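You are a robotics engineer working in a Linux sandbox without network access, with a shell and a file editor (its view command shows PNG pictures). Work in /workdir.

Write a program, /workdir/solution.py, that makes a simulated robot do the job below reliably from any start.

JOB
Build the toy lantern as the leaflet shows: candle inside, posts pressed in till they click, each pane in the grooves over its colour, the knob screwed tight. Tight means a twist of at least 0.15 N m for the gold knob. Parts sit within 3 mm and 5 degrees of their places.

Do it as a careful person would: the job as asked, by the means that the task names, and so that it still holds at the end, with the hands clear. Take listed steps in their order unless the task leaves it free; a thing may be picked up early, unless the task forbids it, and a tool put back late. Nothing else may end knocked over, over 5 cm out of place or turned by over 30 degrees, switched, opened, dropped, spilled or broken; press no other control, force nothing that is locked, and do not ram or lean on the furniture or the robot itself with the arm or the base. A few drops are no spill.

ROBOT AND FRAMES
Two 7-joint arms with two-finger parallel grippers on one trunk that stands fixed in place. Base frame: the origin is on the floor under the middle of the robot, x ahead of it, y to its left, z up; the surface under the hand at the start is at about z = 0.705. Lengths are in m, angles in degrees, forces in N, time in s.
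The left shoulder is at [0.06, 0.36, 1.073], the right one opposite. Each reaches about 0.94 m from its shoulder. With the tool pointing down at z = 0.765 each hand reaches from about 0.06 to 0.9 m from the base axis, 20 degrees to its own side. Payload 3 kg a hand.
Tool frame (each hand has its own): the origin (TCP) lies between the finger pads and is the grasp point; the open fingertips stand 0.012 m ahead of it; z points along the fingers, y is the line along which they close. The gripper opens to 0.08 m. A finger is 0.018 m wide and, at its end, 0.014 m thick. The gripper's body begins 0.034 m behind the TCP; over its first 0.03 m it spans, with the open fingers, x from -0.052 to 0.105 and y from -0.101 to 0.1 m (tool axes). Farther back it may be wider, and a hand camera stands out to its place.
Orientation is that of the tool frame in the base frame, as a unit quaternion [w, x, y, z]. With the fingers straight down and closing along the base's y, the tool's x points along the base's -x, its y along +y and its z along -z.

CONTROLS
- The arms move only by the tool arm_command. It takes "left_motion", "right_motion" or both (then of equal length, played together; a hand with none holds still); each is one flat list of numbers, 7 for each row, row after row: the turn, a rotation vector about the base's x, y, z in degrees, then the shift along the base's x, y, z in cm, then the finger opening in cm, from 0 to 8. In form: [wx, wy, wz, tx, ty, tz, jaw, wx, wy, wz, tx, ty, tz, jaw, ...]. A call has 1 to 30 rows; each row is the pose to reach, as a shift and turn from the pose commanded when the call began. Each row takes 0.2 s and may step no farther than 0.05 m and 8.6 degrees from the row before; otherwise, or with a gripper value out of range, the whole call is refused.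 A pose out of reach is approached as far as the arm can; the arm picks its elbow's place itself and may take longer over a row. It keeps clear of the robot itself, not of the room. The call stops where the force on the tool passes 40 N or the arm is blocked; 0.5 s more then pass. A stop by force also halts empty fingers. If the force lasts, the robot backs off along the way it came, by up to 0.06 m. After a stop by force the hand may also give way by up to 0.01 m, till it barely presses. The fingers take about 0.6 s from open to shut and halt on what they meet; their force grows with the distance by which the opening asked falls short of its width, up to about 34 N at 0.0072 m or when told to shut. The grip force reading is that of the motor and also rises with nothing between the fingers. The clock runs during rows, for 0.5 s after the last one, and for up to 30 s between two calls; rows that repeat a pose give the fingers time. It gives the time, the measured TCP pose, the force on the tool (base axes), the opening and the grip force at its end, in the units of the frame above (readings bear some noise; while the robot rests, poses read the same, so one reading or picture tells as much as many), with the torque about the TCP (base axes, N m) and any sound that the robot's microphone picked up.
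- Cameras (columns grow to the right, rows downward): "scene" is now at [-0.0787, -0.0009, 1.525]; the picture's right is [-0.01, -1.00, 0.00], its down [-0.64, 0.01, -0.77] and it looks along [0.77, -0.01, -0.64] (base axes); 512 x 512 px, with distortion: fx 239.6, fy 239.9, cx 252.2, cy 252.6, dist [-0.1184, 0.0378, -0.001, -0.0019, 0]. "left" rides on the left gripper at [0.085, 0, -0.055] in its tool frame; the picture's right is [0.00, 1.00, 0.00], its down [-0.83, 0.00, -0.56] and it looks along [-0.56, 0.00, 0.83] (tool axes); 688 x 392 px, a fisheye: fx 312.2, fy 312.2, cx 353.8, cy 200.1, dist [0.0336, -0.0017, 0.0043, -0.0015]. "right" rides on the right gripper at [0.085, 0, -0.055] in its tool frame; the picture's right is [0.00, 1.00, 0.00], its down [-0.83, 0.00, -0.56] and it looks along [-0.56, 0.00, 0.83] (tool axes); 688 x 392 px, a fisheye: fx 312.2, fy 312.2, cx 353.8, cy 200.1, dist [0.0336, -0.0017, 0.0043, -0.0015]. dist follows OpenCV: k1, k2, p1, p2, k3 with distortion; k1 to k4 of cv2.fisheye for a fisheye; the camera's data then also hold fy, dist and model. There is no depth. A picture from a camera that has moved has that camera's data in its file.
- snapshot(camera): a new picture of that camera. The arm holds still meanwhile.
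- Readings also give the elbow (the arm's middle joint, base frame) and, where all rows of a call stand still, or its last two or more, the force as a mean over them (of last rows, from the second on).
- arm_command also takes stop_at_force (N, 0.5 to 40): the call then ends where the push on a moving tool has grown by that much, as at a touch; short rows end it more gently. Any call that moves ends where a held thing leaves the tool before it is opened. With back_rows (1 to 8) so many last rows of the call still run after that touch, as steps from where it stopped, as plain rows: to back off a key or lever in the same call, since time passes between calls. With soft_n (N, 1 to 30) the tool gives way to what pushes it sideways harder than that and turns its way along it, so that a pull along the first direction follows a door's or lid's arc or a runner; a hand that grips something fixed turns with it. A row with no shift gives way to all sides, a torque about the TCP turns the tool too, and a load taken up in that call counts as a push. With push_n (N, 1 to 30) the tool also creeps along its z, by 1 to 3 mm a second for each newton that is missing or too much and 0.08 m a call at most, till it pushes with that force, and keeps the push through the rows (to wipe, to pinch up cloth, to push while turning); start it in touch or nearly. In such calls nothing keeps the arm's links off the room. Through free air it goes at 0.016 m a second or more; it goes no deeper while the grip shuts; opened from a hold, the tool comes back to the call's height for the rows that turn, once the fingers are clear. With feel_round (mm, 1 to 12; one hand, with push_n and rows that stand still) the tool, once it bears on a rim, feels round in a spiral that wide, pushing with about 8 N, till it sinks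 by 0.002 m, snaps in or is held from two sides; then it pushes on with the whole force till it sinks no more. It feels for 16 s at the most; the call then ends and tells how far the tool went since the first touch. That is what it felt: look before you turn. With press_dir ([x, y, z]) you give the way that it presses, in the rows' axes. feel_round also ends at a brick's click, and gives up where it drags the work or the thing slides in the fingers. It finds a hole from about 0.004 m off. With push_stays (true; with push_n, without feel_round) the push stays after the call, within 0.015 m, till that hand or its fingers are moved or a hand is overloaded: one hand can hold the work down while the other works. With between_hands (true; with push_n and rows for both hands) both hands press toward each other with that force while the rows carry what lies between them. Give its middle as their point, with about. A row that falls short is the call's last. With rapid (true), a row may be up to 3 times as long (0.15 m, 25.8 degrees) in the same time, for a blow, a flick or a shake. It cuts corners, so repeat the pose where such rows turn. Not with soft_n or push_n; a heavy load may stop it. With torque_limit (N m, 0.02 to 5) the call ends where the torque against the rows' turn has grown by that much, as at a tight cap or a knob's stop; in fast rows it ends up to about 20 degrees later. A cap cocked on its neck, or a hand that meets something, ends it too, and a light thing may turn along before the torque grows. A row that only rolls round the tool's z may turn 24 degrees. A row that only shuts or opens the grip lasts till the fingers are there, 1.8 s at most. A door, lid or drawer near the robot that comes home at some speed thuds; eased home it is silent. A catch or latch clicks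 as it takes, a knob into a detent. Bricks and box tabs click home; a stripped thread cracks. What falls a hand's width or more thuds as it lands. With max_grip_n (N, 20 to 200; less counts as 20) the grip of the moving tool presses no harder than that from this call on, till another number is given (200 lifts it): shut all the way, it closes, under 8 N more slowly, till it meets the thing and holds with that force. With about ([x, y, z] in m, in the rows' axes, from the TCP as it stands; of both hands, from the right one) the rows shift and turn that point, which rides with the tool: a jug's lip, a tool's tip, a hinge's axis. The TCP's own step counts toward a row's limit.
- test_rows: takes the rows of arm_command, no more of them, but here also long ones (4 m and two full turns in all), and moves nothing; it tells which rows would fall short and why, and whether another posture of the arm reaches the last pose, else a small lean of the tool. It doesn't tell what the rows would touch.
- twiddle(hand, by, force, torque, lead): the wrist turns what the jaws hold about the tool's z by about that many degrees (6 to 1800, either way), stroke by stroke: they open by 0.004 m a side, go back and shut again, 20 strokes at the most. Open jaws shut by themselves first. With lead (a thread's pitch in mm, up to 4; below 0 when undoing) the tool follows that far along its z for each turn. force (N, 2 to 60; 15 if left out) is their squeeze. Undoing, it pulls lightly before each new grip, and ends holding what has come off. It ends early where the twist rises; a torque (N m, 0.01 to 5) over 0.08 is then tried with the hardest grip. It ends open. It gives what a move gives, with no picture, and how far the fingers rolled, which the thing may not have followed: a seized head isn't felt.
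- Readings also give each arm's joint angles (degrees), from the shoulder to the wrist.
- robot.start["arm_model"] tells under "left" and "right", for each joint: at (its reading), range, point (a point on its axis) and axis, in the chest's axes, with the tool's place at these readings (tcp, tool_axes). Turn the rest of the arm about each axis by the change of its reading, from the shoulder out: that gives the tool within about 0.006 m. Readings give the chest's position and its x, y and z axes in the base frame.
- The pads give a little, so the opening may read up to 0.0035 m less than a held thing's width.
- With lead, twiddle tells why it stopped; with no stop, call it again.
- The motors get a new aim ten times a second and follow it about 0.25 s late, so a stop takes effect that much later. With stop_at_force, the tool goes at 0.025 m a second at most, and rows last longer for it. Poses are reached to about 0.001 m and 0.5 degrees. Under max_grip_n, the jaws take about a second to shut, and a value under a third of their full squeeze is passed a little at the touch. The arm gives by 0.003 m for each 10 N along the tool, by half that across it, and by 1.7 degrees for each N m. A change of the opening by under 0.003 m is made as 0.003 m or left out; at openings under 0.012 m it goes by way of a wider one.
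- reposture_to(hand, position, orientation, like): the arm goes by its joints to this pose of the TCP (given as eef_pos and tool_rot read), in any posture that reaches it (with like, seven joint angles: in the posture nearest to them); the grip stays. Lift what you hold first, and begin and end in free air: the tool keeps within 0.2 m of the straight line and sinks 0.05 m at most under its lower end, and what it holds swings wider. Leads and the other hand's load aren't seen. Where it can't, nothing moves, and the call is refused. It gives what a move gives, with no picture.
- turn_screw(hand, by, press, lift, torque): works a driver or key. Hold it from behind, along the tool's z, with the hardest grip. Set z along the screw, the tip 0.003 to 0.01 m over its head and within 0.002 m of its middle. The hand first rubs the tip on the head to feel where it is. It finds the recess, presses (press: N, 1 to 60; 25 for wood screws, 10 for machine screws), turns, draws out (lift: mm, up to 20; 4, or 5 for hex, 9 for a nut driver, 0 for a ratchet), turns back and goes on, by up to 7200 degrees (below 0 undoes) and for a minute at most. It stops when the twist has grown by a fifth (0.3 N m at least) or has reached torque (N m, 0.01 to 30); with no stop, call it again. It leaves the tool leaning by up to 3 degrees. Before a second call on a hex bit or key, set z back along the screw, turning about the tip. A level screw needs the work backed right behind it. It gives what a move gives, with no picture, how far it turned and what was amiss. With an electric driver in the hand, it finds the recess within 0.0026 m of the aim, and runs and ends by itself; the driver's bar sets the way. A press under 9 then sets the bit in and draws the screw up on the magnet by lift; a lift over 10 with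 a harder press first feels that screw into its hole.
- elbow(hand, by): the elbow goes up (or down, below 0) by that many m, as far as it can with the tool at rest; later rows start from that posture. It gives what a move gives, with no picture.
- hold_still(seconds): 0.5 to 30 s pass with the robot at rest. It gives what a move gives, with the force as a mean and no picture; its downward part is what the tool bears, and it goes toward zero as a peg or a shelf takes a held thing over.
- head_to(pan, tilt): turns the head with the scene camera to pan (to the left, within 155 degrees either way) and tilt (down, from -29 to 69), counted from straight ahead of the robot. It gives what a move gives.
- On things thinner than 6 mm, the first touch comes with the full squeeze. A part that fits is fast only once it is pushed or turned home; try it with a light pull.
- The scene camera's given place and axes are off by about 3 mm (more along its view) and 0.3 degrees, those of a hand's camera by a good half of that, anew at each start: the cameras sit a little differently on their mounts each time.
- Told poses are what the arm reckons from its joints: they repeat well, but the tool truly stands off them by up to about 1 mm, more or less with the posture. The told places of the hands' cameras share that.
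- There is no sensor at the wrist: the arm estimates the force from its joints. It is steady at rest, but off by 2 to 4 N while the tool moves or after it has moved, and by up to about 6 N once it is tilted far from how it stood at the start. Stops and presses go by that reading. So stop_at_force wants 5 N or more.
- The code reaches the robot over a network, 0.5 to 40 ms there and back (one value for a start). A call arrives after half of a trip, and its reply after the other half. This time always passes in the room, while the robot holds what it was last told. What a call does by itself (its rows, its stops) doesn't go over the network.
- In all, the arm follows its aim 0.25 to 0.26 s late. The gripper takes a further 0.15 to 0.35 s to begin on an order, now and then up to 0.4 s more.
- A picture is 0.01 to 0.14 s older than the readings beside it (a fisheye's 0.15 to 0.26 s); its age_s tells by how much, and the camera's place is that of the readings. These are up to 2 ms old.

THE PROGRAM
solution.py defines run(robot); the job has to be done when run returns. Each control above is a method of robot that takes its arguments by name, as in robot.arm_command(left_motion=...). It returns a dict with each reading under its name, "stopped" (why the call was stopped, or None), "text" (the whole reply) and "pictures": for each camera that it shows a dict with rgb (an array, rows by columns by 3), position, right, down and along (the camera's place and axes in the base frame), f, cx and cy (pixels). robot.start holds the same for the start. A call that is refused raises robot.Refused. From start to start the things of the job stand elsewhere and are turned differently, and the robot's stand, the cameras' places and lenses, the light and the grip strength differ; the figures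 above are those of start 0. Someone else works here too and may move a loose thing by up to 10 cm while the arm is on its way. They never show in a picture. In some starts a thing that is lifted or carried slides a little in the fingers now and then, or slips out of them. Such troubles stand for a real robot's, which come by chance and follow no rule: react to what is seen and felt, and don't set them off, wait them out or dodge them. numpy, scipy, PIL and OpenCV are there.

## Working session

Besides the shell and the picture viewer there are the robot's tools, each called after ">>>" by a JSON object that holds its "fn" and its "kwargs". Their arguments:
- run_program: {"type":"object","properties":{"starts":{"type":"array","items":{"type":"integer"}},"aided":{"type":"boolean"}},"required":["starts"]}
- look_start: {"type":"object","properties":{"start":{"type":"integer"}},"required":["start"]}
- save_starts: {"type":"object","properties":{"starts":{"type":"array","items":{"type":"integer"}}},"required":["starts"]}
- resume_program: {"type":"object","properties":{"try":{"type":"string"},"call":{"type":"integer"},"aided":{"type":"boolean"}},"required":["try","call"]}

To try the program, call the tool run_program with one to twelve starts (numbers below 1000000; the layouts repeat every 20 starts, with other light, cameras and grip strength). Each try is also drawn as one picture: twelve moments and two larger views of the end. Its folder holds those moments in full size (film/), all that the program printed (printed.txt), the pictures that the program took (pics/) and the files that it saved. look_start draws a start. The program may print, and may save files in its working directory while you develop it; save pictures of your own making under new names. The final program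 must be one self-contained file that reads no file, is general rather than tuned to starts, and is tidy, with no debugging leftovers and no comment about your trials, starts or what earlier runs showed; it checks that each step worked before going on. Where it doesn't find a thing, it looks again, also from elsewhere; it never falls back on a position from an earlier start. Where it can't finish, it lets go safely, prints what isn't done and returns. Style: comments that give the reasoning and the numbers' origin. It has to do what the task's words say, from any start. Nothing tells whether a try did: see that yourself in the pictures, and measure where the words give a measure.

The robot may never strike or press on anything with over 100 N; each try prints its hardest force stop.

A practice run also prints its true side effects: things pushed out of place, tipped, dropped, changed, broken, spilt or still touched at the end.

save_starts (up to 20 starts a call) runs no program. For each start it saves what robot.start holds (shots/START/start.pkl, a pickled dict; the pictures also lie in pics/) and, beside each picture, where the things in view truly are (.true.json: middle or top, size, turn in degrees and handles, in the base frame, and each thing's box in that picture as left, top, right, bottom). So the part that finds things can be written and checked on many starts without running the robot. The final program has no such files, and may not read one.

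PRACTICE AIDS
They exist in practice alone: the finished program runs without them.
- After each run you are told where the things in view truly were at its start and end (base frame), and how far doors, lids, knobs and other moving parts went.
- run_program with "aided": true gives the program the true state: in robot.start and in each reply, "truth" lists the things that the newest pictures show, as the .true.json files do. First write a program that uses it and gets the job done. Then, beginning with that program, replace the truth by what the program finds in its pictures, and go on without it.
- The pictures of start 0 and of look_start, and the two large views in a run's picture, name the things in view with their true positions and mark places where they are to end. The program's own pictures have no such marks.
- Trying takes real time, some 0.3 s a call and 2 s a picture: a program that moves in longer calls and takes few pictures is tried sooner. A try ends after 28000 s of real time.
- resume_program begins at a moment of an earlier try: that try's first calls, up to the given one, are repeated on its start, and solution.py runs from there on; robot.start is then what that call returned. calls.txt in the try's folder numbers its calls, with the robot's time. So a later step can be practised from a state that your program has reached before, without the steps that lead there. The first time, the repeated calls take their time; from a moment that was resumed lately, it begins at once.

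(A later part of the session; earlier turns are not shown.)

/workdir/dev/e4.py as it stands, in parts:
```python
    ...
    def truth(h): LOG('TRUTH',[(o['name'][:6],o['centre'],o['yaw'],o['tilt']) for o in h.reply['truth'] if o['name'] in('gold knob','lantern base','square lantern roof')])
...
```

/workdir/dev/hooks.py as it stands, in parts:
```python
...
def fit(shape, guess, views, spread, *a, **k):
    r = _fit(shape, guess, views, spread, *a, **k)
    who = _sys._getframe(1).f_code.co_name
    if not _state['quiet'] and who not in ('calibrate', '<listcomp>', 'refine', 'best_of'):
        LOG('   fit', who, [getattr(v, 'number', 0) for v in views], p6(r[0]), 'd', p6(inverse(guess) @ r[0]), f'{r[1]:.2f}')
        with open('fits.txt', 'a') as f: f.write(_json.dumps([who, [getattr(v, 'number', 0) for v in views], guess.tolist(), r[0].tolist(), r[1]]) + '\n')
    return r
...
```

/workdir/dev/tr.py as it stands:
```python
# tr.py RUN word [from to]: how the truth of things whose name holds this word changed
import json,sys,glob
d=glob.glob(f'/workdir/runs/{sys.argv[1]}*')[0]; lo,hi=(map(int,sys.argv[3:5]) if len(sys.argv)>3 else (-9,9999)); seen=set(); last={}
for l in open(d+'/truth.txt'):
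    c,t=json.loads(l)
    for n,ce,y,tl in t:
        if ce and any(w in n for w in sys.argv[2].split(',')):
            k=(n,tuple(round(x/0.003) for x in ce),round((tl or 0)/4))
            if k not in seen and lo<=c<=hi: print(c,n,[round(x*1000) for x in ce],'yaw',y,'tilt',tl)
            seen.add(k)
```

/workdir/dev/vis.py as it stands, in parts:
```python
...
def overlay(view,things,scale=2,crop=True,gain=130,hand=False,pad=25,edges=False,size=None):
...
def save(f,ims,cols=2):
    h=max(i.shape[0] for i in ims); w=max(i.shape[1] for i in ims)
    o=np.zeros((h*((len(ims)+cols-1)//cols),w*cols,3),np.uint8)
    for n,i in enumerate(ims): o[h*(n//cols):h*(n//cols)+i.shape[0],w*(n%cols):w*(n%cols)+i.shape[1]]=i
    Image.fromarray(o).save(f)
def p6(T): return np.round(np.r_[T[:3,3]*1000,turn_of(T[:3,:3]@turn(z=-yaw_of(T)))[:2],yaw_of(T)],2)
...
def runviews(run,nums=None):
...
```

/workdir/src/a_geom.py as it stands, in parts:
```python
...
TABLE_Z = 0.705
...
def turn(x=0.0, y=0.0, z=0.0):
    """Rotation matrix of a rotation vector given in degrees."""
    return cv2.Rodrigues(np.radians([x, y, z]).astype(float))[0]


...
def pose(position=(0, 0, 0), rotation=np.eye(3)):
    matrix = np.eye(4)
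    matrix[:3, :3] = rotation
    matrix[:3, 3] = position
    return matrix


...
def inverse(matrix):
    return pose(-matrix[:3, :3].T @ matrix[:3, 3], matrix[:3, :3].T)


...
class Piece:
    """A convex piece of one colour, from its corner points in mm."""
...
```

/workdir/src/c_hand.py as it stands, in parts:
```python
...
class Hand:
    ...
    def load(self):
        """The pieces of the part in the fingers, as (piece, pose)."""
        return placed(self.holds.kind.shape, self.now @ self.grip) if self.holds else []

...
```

View /tmp/m.png

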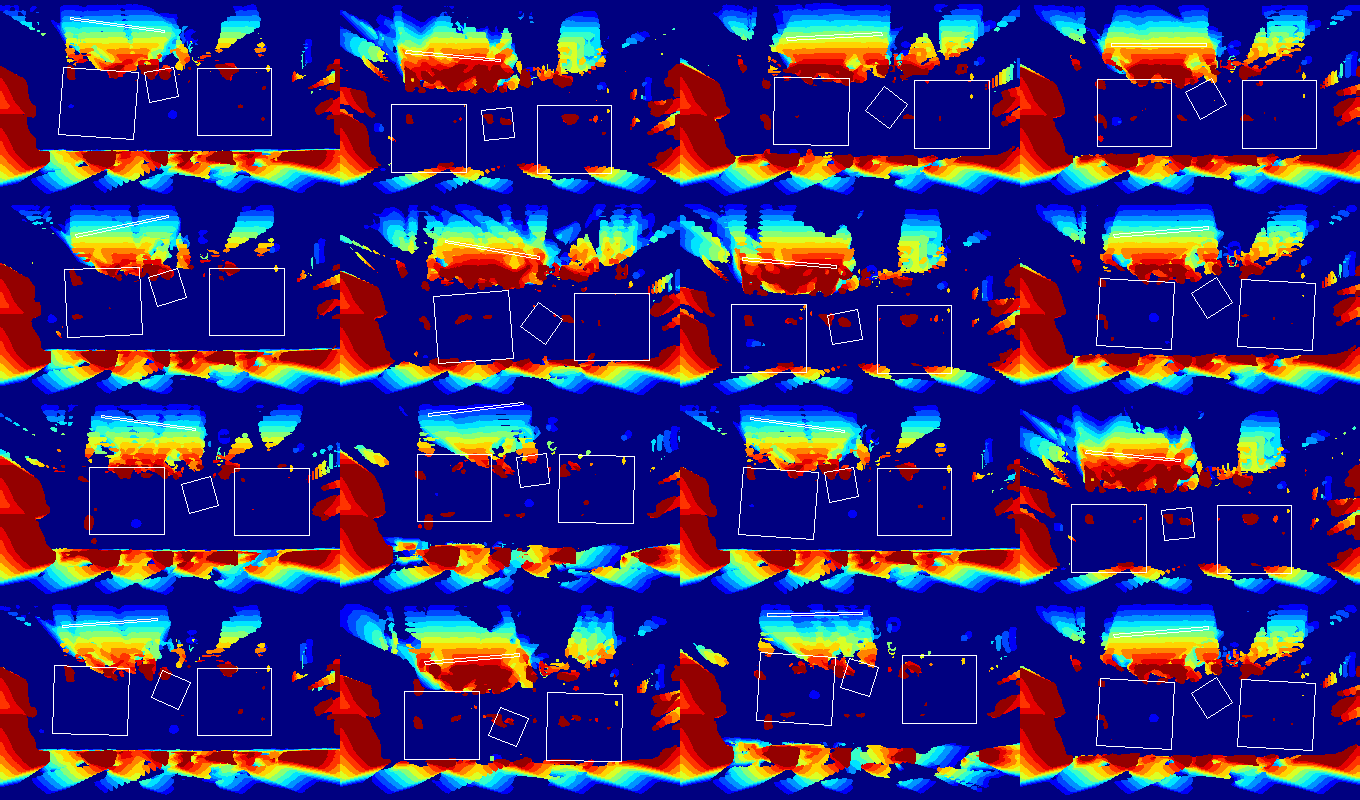

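```bash
cd /workdir && cat > dev/t28.py <<'E'
exec(open('/workdir/dev/vis.py').read())
for f in glob.glob('/workdir/shots/2/pics/*.true.json'):
    for o in json.load(open(f))['things']:
        if 'leaflet' in o['name']: print(o)
d=glob.glob('/workdir/runs/029_start320')[0]
V=list(runviews(d,range(1,9)).values())
# face guess
T={}
for l in open(d+'/truth.txt'):
    for nm,ce,y,tl in json.loads(l)[1]:
        if ce and nm not in T: T[nm]=(ce,y,tl)
ce,y,tl=T['lantern leaflet']; print(ce,y,tl)
ims=[]
P=pose([ce[0],ce[1],TABLE_Z],turn(z=y+90))
for W,H,t,x0 in [(190,280,20,-95)]:
    pts=[(x0+h*np.sin(np.radians(t))+dx,s*W,h*np.cos(np.radians(t))) for h in (0,H) for s in(-1,1) for dx in (0,2)]
    sh=[Piece('white',pts)]
    r,s=fit(sh,P,[V[i] for i in(1,2,4,5,6,7)],(40,40,1,0,10,5),(24,12,6,3)); print(p6(inverse(P)@r),s)
    for i in (1,2,5,6): ims.append(overlay(V[i],[(sh,r)],1,False))
save('/tmp/m.png',ims,2)
E
python3 dev/t28.py
```

```text
{'name': 'lantern leaflet', 'centre': [0.883, 0.089, 0.838], 'size': [0.42, 0.193, 0.265], 'yaw': -80.0, 'tilt': 0, 'foot_top_z': [0.705, 0.97], 'box': [122, 105, 237, 208]}
{'name': 'lantern leaflet', 'centre': [0.883, 0.089, 0.838], 'size': [0.42, 0.193, 0.265], 'yaw': -80.0, 'tilt': 0, 'foot_top_z': [0.705, 0.97], 'box': [447, 168, 709, 404]}
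{'name': 'lantern leaflet', 'centre': [0.883, 0.089, 0.838], 'size': [0.42, 0.193, 0.265], 'yaw': -80.0, 'tilt': 0, 'foot_top_z': [0.705, 0.97], 'box': [161, 209, 516, 412]}
[0.898, 0.229, 0.838] -98.0 0
[ -2.93 -18.53  -0.47   0.     2.17  -0.26] 0.6666666666666666
```

View /tmp/m.png

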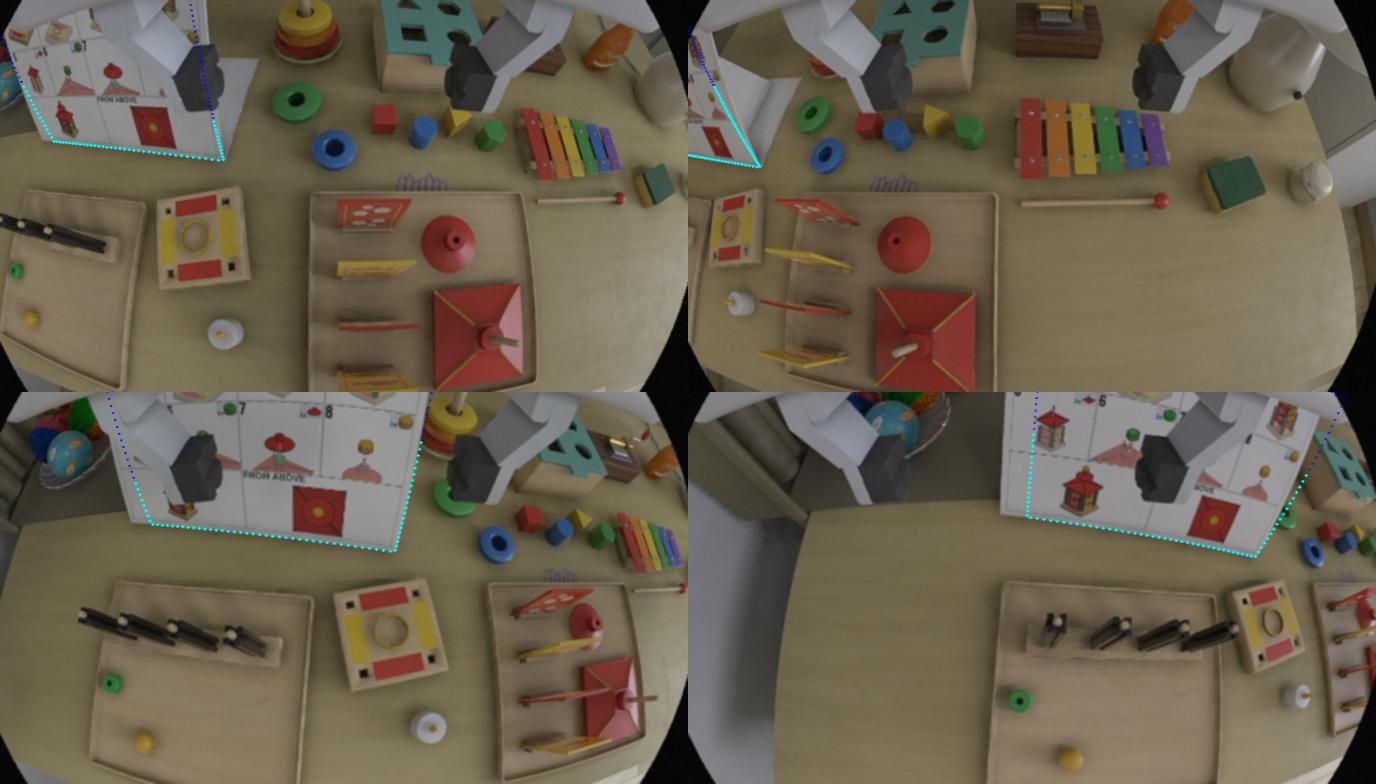

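```bash
cd /workdir && for r in 243 246 252 257; do echo == $r; awk '/^> drag_clear/{f=1;print} /^> survey/{f=0} f&&/^    c/{l[++n]=$0} /^< sight True/&&f{n=0; g=1} /^> survey/&&g{for(i=1;i<=n;i++)print l[i]; g=0;n=0} /^< find_parts/{if(match($0,/[a-z]+\[[^]]*\]FALLEN/))print "   ->",substr($0,RSTART,RLENGTH)}' runs/031_start$r/log.txt | sed 's/Tz [-0-9.]*//' | cut -c1-110 | head -42; done
```

```text
== 243
   -> post[468.4 393.7 718.8 -2.4 0.1 -90.0]FALLEN
   -> post[467.8 393.4 719.5 -1.9 -0.1 -90.2]FALLEN
   -> post[485.3 310.0 731.2 -2.5 -7.2 -89.5]FALLEN
   -> post[647.8 111.4 714.0 -0.8 -1.4 174.0]FALLEN
   -> post[648.0 111.2 714.2 -0.5 -0.4 174.3]FALLEN
> drag_clear post
    c357 t765 l [653.7 161.1 735.5 -0.1 0.0 -30.0] F 1.2 -0.7 0.6  w 0.0 row 10 (left hand): TOUCH  
    c358 t767 l [637.1 131.7 735.2 -0.0 -0.1 -30.0] F 1.4 4.5 7.5  w 0.0   
    c359 t768 l [635.5 130.5 747.6 -0.1 -0.1 -30.0] F 0.2 0.6 -1.4  w 0.0   
   -> post[633.2 82.8 715.4 -0.7 -3.1 174.2]FALLEN
> drag_clear post
    c383 t837 l [639.2 134.9 735.3 0.0 0.0 -150.1] F 0.6 -0.7 2.3  w 0.0 row 10 (left hand): TOUCH  
    c384 t839 l [622.6 104.9 735.4 0.1 -0.3 -149.9] F 3.3 2.9 5.2  w 0.0   
    c385 t840 l [620.9 103.8 745.3 -0.1 -0.1 -149.8] F 1.0 0.1 -0.4  w 0.0   
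   -> post[621.1 60.3 712.7 -0.0 -1.0 174.6]FALLEN
> drag_clear post
    c415 t918 l [626.6 109.0 735.3 -0.1 -0.0 -179.8] F 2.0 0.9 3.2  w 0.0 row 12 (left hand): TOUCH  
    c416 t920 l [609.9 79.5 735.4 0.0 -0.2 -179.8] F 3.3 4.6 8.6  w 0.0   
    c417 t921 l [609.1 78.5 750.0 -0.2 -0.0 -179.8] F 0.4 -0.2 0.2  w 0.0   
   -> post[606.6 34.1 715.5 -0.5 0.6 174.6]FALLEN
> drag_clear post
   -> post[607.1 34.4 714.3 -0.5 -0.6 174.5]FALLEN
> drag_clear post
   -> post[607.2 34.7 712.7 -0.2 -1.3 174.4]FALLEN
> drag_clear post
   -> post[606.6 34.2 715.3 -0.5 0.9 174.4]FALLEN
== 246
   -> post[632.9 452.5 718.4 8.4 -0.1 -90.4]FALLEN
> drag_clear post
    c154 t284 l [583.8 451.6 740.3 -0.1 0.3 -30.0] F 1.2 0.5 0.8  w 0.0 row 10 (left hand): TOUCH  
    c155 t286 l [554.2 434.6 740.1 0.0 0.1 -29.9] F 3.6 0.7 2.9  w 0.0   
    c156 t287 l [553.6 434.2 753.3 -0.1 0.3 -30.0] F 0.8 -0.9 -1.0  w 0.0   
   -> post[609.2 438.2 718.7 1.1 -0.0 -89.8]FALLEN
   -> pane[550.4 104.8 706.8 174.0 -45.4 165.4]FALLEN
> drag_clear red pane
    c315 t611 l [538.7 57.3 721.9 0.4 0.0 -30.0] F 1.1 2.0 -2.1  w 0.0 row 9 (left hand): TOUCH  
    c316 t613 l [509.6 39.7 721.5 0.1 -0.0 -29.9] F 3.0 1.4 8.0  w 0.0   
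    c317 t614 l [508.3 40.0 731.6 0.3 0.1 -30.0] F 0.5 1.2 -1.4  w 0.0   
   -> pane[520.9 88.0 706.0 174.0 -46.0 165.2]FALLEN
> drag_clear red pane
    c341 t683 l [509.4 41.5 721.5 0.0 0.1 -30.1] F 1.1 1.3 1.0  w 0.0 row 9 (left hand): TOUCH  
    c342 t685 l [500.6 6.8 721.5 0.0 0.0 -30.1] F 0.0 2.1 7.5  w 0.0   
    c343 t686 l [500.0 6.7 732.2 0.0 0.1 -30.1] F 1.8 0.6 -1.5  w 0.0   
   -> pane[512.5 56.8 705.9 173.5 -46.2 165.1]FALLEN
> drag_clear red pane
    c376 t776 l [499.9 9.3 721.7 0.0 0.0 -30.1] F 3.1 1.4 -0.1  w 0.0 row 9 (left hand): TOUCH  
    c377 t778 l [509.3 42.2 721.5 0.1 -0.1 -30.0] F 1.3 -0.9 6.8  w 0.0   
    c378 t779 l [509.0 43.4 731.3 0.3 -0.1 -30.0] F 0.8 -0.4 -1.1  w 0.0   
   -> pane[521.4 90.4 706.0 173.7 -46.1 165.1]FALLEN
> drag_clear red pane
    c402 t846 l [509.5 43.7 721.4 -0.0 -0.1 -30.1] F 0.3 0.7 -0.3  w 0.0 row 10 (left hand): TOUCH  
    c403 t849 l [500.6 9.4 721.4 0.1 -0.0 -29.8] F 2.1 1.6 6.1  w 0.0   
    c404 t850 l [499.4 9.4 732.4 0.2 0.2 -29.8] F 0.4 1.6 1.1  w 0.0   
   -> pane[512.1 55.8 705.8 173.7 -46.3 165.1]FALLEN
== 252
   -> post[753.3 157.1 718.2 1.6 10.5 173.9]FALLEN
> drag_clear post
    c195 t373 l [758.2 206.0 740.1 0.1 -0.0 -30.4] F 0.8 -0.9 2.5  w 0.0 row 11 (left hand): TOUCH  
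    c196 t375 l [748.2 171.8 739.9 0.1 -0.0 -30.4] F 1.1 1.3 6.1  w 0.0   
    c197 t376 l [748.9 172.1 754.0 0.1 -0.1 -30.4] F 1.0 -1.2 1.2  w 0.0   
   -> post[750.1 146.0 717.7 2.8 14.5 173.4]FALLEN
> drag_clear post
    c224 t448 l [755.0 194.5 740.2 -0.1 -0.1 -30.2] F 3.6 -0.6 2.3  w 0.0 row 11 (left hand): TOUCH  
    c225 t451 l [745.6 161.8 739.8 -0.0 -0.1 -30.1] F 2.3 1.6 6.9  w 0.0   
    c226 t452 l [744.8 160.9 752.7 -0.1 -0.1 -30.1] F 2.1 -1.3 2.2  w 0.0   
   -> post[734.5 146.1 752.5 -11.8 26.3 156.3]FALLEN
> drag_clear post
   -> post[747.8 138.7 719.5 1.4 18.6 171.6]FALLEN
> drag_clear post
    c287 t607 l [753.2 186.3 740.1 -0.1 -0.1 -29.9] F 0.3 -2.2 0.6  w 0.0 row 10 (left hand): TOUCH  
    c288 t609 l [743.7 153.0 740.2 0.0 0.1 -30.3] F -0.1 0.8 6.9  w 0.0   
    c289 t610 l [743.5 152.9 751.8 -0.1 0.1 -30.3] F 2.0 -2.3 0.6  w 0.0   
   -> post[750.9 214.8 731.9 -11.4 25.9 -23.1]FALLEN
   -> post[744.2 128.9 727.3 -2.6 19.1 169.6]FALLEN
> drag_clear post
   -> post[743.3 127.8 721.8 -1.3 1.3 172.0]FALLEN
> drag_clear post
   -> post[724.3 131.5 769.7 -13.9 28.3 153.0]FALLEN
> drag_clear post
   -> post[736.4 128.8 734.1 -10.8 -6.6 169.5]FALLEN
> drag_clear post
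   -> post[744.8 130.0 726.4 -2.5 19.4 170.0]FALLEN
== 257
   -> candle[533.4 152.0 727.6 0.8 0.9 45.3]FALLEN
> drag_clear candle
   -> candle[533.4 151.9 727.7 1.1 1.2 45.7]FALLEN
> drag_clear candle
   -> candle[533.1 151.8 727.6 0.6 0.6 44.9]FALLEN
> drag_clear candle
   -> candle[533.3 151.9 727.5 0.5 0.6 45.0]FALLEN
> drag_clear candle
   -> candle[533.4 152.0 727.4 0.9 1.0 45.2]FALLEN
> drag_clear candle
   -> candle[533.1 152.0 727.2 0.6 0.6 45.1]FALLEN
> drag_clear candle
   -> candle[533.2 151.9 727.7 0.6 0.6 45.0]FALLEN
> drag_clear candle
   -> candle[533.3 151.9 727.5 0.8 0.9 44.8]FALLEN
> drag_clear candle
   -> candle[533.1 152.0 727.5 0.4 0.5 45.2]FALLEN
> drag_clear candle
   -> candle[533.2 152.1 727.3 0.6 0.6 44.9]FALLEN
> drag_clear candle
   -> candle[533.2 152.1 727.2 0.8 0.8 45.4]FALLEN
> drag_clear candle
   -> candle[533.1 152.1 727.4 0.7 0.8 45.1]FALLEN
> drag_clear candle
   -> candle[533.1 152.0 727.6 0.8 0.9 45.4]FALLEN
```

```bash
cd /workdir && cat dev/t19.py; python3 dev/tr.py 031_start252 post 150 420 | tail; grep -n "find_parts\|refine\|fit sight\|sight" runs/031_start252/log.txt | sed -n '/^2[0-9][0-9]:\|^3[0-9][0-9]:\|^4[0-9][0-9]:/p' | cut -c1-140 | sed -n 12,60p
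```

```text
# offline: t19.py RUN N : redo the N-th find_parts of a run (0 = first) with the present code; list against truth
exec(open('/workdir/dev/vis.py').read())
import time,base64,re
TN={'candle':'toy candle','post':'lantern post','red pane':'red picture pane','yellow pane':'yellow picture pane','square roof':'square lantern roof','bead':'green lantern bead','round roof':'round lantern roof','knob':'gold knob'}
KINDS={k.name:k for k,_ in STEPS}
def load(run,N):
    d=glob.glob(f'/workdir/runs/{run}*')[0]; L=open(d+'/log.txt').read().split('\n')
    idx=[i for i,l in enumerate(L) if l.startswith('> find_parts')][N]
    start=max(i for i,l in enumerate(L[:idx]) if l.startswith('> survey'))
    calls=[int(m) for l in L[start:idx] for m in re.findall(r'^    c(\d+) ',l)]
    # view number = order of pictures; a picture's call number follows a move
    allc=[int(m) for l in L for m in re.findall(r'^    c(\d+) ',l)]
    pics=[c for c in range(1,max(allc)+2) if c not in set(allc)]
    ns=[i+1 for i,c in enumerate(pics) if calls[0]<c<=calls[-1]+1]
    V=list(runviews(d,ns).values())
    sc=Scene(); sc.first_views=list(runviews(d,range(1,9)).values()); M={json.loads(l)[1]:json.loads(l)[3] for l in open(d+'/views.txt')}
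    [v.set_mount(np.array(M['right' if i<4 else 'left'])) for i,v in enumerate(sc.first_views)]
    fv=sc.first_views; sc.first_views=[]; sc.find_lantern(fv); sc.find_parts(fv); sc.remember(fv)
    st=[l.split() for l in open(d+'/states.txt') if int(l.split()[0])<=calls[0]][-1]; D=pickle.loads(base64.b64decode(st[2]))
    sc.base=D['base']
    for i in D['built']: sc.add(*STEPS[i])
    sc.loose=[Part(KINDS[n],p) for n,p in D['loose']]
    sc.trays={k:placed((PANE_TRAY,POST_TRAY)[k],v) for k,v in D['trays'].items()}
    T={}
    for l in open(d+'/truth.txt'):
        c,t=json.loads(l)
        if calls[min(2,len(calls)-1)]<=c<=calls[-1]+2:
            for n,ce,y,tl in t:
                if n in TN.values() and ce and ce[2]>.6: T[(n,tuple(round(x,2) for x in ce))]=(n,np.array(ce),tl)
    return d,V,sc,T
class FakeRobot:
    start={**{f'{h}_{k}':v for h in('left','right') for k,v in dict(tool_rot=[0,0,1,0],eef_pos=[.5,0,1],ft_force=[0,0,0],torque=[0,0,0],grip_width=.08).items()},'text':''}
if __name__=='__main__':
  ims=[]
  for run,N in zip(sys.argv[1::2],sys.argv[2::2]):
    d,V,sc,T=load(run,int(N)); t0=time.time(); sc.find_lantern(V); sc.find_parts(V); print('==',d[-12:],N,len(V),'views',round(time.time()-t0),'s')
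    job=Job(FakeRobot); job.scene=sc
    for p in sc.loose:
        pts=p.kind.points; c=carry(p.place,(pts.min(0)+pts.max(0))/2)
        c_=[(np.linalg.norm(o[1]-c),k) for k,o in T.items() if o[0]==TN[p.kind.name]]
        e,k=min(c_) if c_ else (9,None); o=T.pop(k) if e<.03 else None
        if o is None or e>.004 or abs(o[2]-tilt_of(p.place))>4 or not p.upright():
            h,g=job.choose_grasp([p],[s for k,s in STEPS if k is p.kind][0])
            print('  ',p.kind.name,np.round(c*1000),'tilt',round(tilt_of(p.place)),'FALSE' if o is None else f"err {np.round((c-o[1])*1000)} true tilt {o[2]}",f'agree {agreement(p.kind,p.place,V):.2f}',
                  g and f'{h.name} lean {g.lean} edges {g.by_edges} tooltilt {180-tilt_of(g.tool()):.0f} room {Relief(sc.things(but=p),c).room(carry(g.tool(),hand_points(g.width,g.opening)))}')
            v=min(V,key=lambda v:np.linalg.norm(v.project(c)-[344,150])); ims.append(overlay(v,[(p.kind.shape,p.place)],size=300,gain=150))
    for o in T.values():
        if all(np.linalg.norm(o[1][:2]-(sc.base@s)[:2,3])>.01 for k,s in sc.built):
            print('   MISSED',o[0],o[1],o[2]); v=min(V,key=lambda v:np.linalg.norm(v.project(o[1])-[344,150])); ims.append(overlay(v,[([box(None,(-1,1),(-1,1),(-1,1))],pose(o[1]))],size=300,pad=70,gain=150))
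  if ims: save('/tmp/a.png',ims,5)
161 lantern post [695, 140, 798] yaw -94.0 tilt 0
163 lantern post [757, 205, 719] yaw -7.0 tilt 90
196 lantern post [754, 193, 719] yaw -7.0 tilt 90
225 lantern post [752, 186, 719] yaw -7.0 tilt 90
288 lantern post [750, 175, 719] yaw -7.0 tilt 90
262:< sight True 
286:> find_parts 
287:< find_parts True post[753.3 157.1 718.2 1.6 10.5 173.9]FALLEN yellow pane[548.8 -260.2 709.9 -0.0 2.2 90.1] yellow pane[671.7 -258.9 71
290:> sight left post
292:   refine post [57] [753.1 157.5 722.1 -82.7 44.1 170.6] d [0.9 3.8 0.4 2.3 -2.0 28.4] 0.82
293:   fit sight [57] [753.2 157.5 722.3 -82.8 43.9 170.7] d [0.1 0.2 0.0 0.0 0.1 -0.1] 0.71
297:   refine post [57, 58] [752.7 157.1 717.3 1.3 12.4 172.5] d [-2.7 -4.0 -0.2 -1.3 1.4 -26.5] 0.86
298:   fit sight [58] [752.6 157.1 717.4 1.4 12.4 172.6] d [0.1 0.1 -0.0 -0.1 0.1 0.0] 0.92
301:   refine post [58, 59] [751.4 157.4 718.4 -0.8 3.3 171.8] d [1.5 0.8 0.1 0.8 -1.0 -9.3] 0.94
302:   fit sight [59] [751.2 157.4 718.2 -0.4 3.0 172.1] d [0.2 -0.2 -0.0 -0.4 0.3 -0.3] 0.94
305:   refine post [59, 60] [751.1 157.3 718.5 -0.3 0.2 172.6] d [0.2 0.0 -0.2 -1.0 0.8 -3.0] 0.94
306:   fit sight [60] [751.2 157.2 718.6 -0.5 0.1 172.4] d [-0.0 0.2 -0.1 0.2 -0.2 -0.2] 0.95
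307:< sight True 
323:> find_parts 
324:< find_parts True post[750.1 146.0 717.7 2.8 14.5 173.4]FALLEN yellow pane[549.2 -259.8 709.8 -0.0 2.1 90.0] yellow pane[672.3 -259.4 71
326:> sight left post
328:   refine post [69] [750.6 146.1 718.0 -79.5 47.2 172.3] d [-0.4 0.4 0.1 1.2 -0.8 31.7] 0.70
329:   fit sight [69] [750.6 146.1 718.0 -79.5 47.2 172.3] d [0.0 0.0 0.1 0.0 0.0 0.0] 0.69
333:   refine post [69, 70] [748.0 145.6 718.6 -48.1 -102.1 47.3] d [2.2 -1.4 -0.8 0.0 -0.2 43.9] 0.77
334:   fit sight [70] [747.7 145.6 718.8 -42.6 -107.5 54.7] d [0.3 -0.2 -0.0 -0.1 -0.1 -0.1] 0.88
337:   refine post [70, 71] [747.9 145.7 718.7 -56.9 -92.8 35.1] d [0.1 -0.1 0.1 -0.1 -0.0 0.2] 0.91
338:   fit sight [71] [748.0 145.9 718.7 -56.3 -93.5 36.0] d [0.0 0.0 0.2 -0.0 0.0 -0.0] 0.95
339:< sight True 
356:> find_parts 
357:< find_parts True post[734.5 146.1 752.5 -11.8 26.3 156.3]FALLEN red pane[733.9 -260.3 710.3 0.0 -1.0 90.3] yellow pane[674.1 -260.2 710
358:> sight left post
360:   refine post [80] [738.6 142.1 758.3 -15.3 22.2 160.6] d [-3.1 6.0 -4.5 1.8 2.4 -4.7] 0.88
361:   fit sight [80] [738.6 142.2 758.2 -15.2 22.1 160.6] d [0.0 -0.0 0.1 -0.1 0.0 -0.1] 0.88
365:   refine post [80, 81] [750.7 141.4 730.7 -88.3 48.7 166.8] d [-18.8 -20.4 11.9 -9.5 10.1 18.6] 0.62
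366:   fit sight [81] [750.7 141.5 730.7 -88.3 48.4 167.0] d [-0.0 0.0 0.0 -0.0 0.1 -0.1] 0.66
369:> sight left post
372:   refine post [82] [746.0 146.0 756.1 -80.3 67.8 159.0] d [20.0 17.0 0.0 0.9 -2.2 13.9] 0.69
373:   fit sight [82] [746.0 146.1 756.3 -80.6 67.6 159.0] d [0.2 0.1 0.1 0.0 -0.1 -0.4] 0.62
377:   refine post [82, 83] [737.9 147.1 792.2 -19.3 5.0 169.6] d [33.0 15.4 -6.8 3.8 -8.5 -50.0] 0.38
378:   fit sight [83] [737.9 147.1 792.2 -19.3 5.0 169.6] d [0.0 0.0 0.0 0.0 0.0 -0.0] 0.00
379:< sight False 
392:> find_parts 
393:< find_parts True post[747.8 138.7 719.5 1.4 18.6 171.6]FALLEN yellow pane[671.7 -259.6 710.3 -0.0 0.4 90.2] yellow pane[549.2 -260.0 70
395:> sight left post
397:   refine post [92] [744.7 153.3 737.2 28.8 -12.3 172.5] d [10.6 15.4 13.6 -27.9 14.7 -27.2] 0.83
398:   fit sight [92] [744.7 153.4 737.2 28.9 -12.2 172.6] d [0.0 -0.1 0.1 -0.1 0.0 0.1] 0.80
401:   refine post [92, 93] [748.2 137.5 716.1 2.9 13.1 173.1] d [-2.2 -11.1 -24.0 28.9 -0.5 19.5] 0.63
402:   fit sight [93] [748.3 137.5 715.6 1.6 12.9 172.6] d [-0.3 -0.5 -0.1 1.3 -0.5 -0.4] 0.77
405:   refine post [93, 94] [746.6 137.6 718.5 -0.1 -1.4 172.9] d [2.1 1.9 -0.1 1.2 -0.2 -14.7] 0.96
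406:   fit sight [94] [746.7 137.6 718.4 -0.4 -1.4 172.7] d [-0.1 -0.1 0.0 0.2 -0.2 -0.0] 0.96
409:   refine post [94, 95] [746.8 137.7 718.4 -0.3 -1.3 172.8] d [-0.2 -0.1 0.1 0.2 -0.1 0.0] 0.93
410:   fit sight [95] [746.8 137.9 718.5 -0.3 -1.3 172.7] d [0.0 0.1 0.3 0.0 -0.0 0.0] 0.95
411:< sight True 
428:> find_parts 
```

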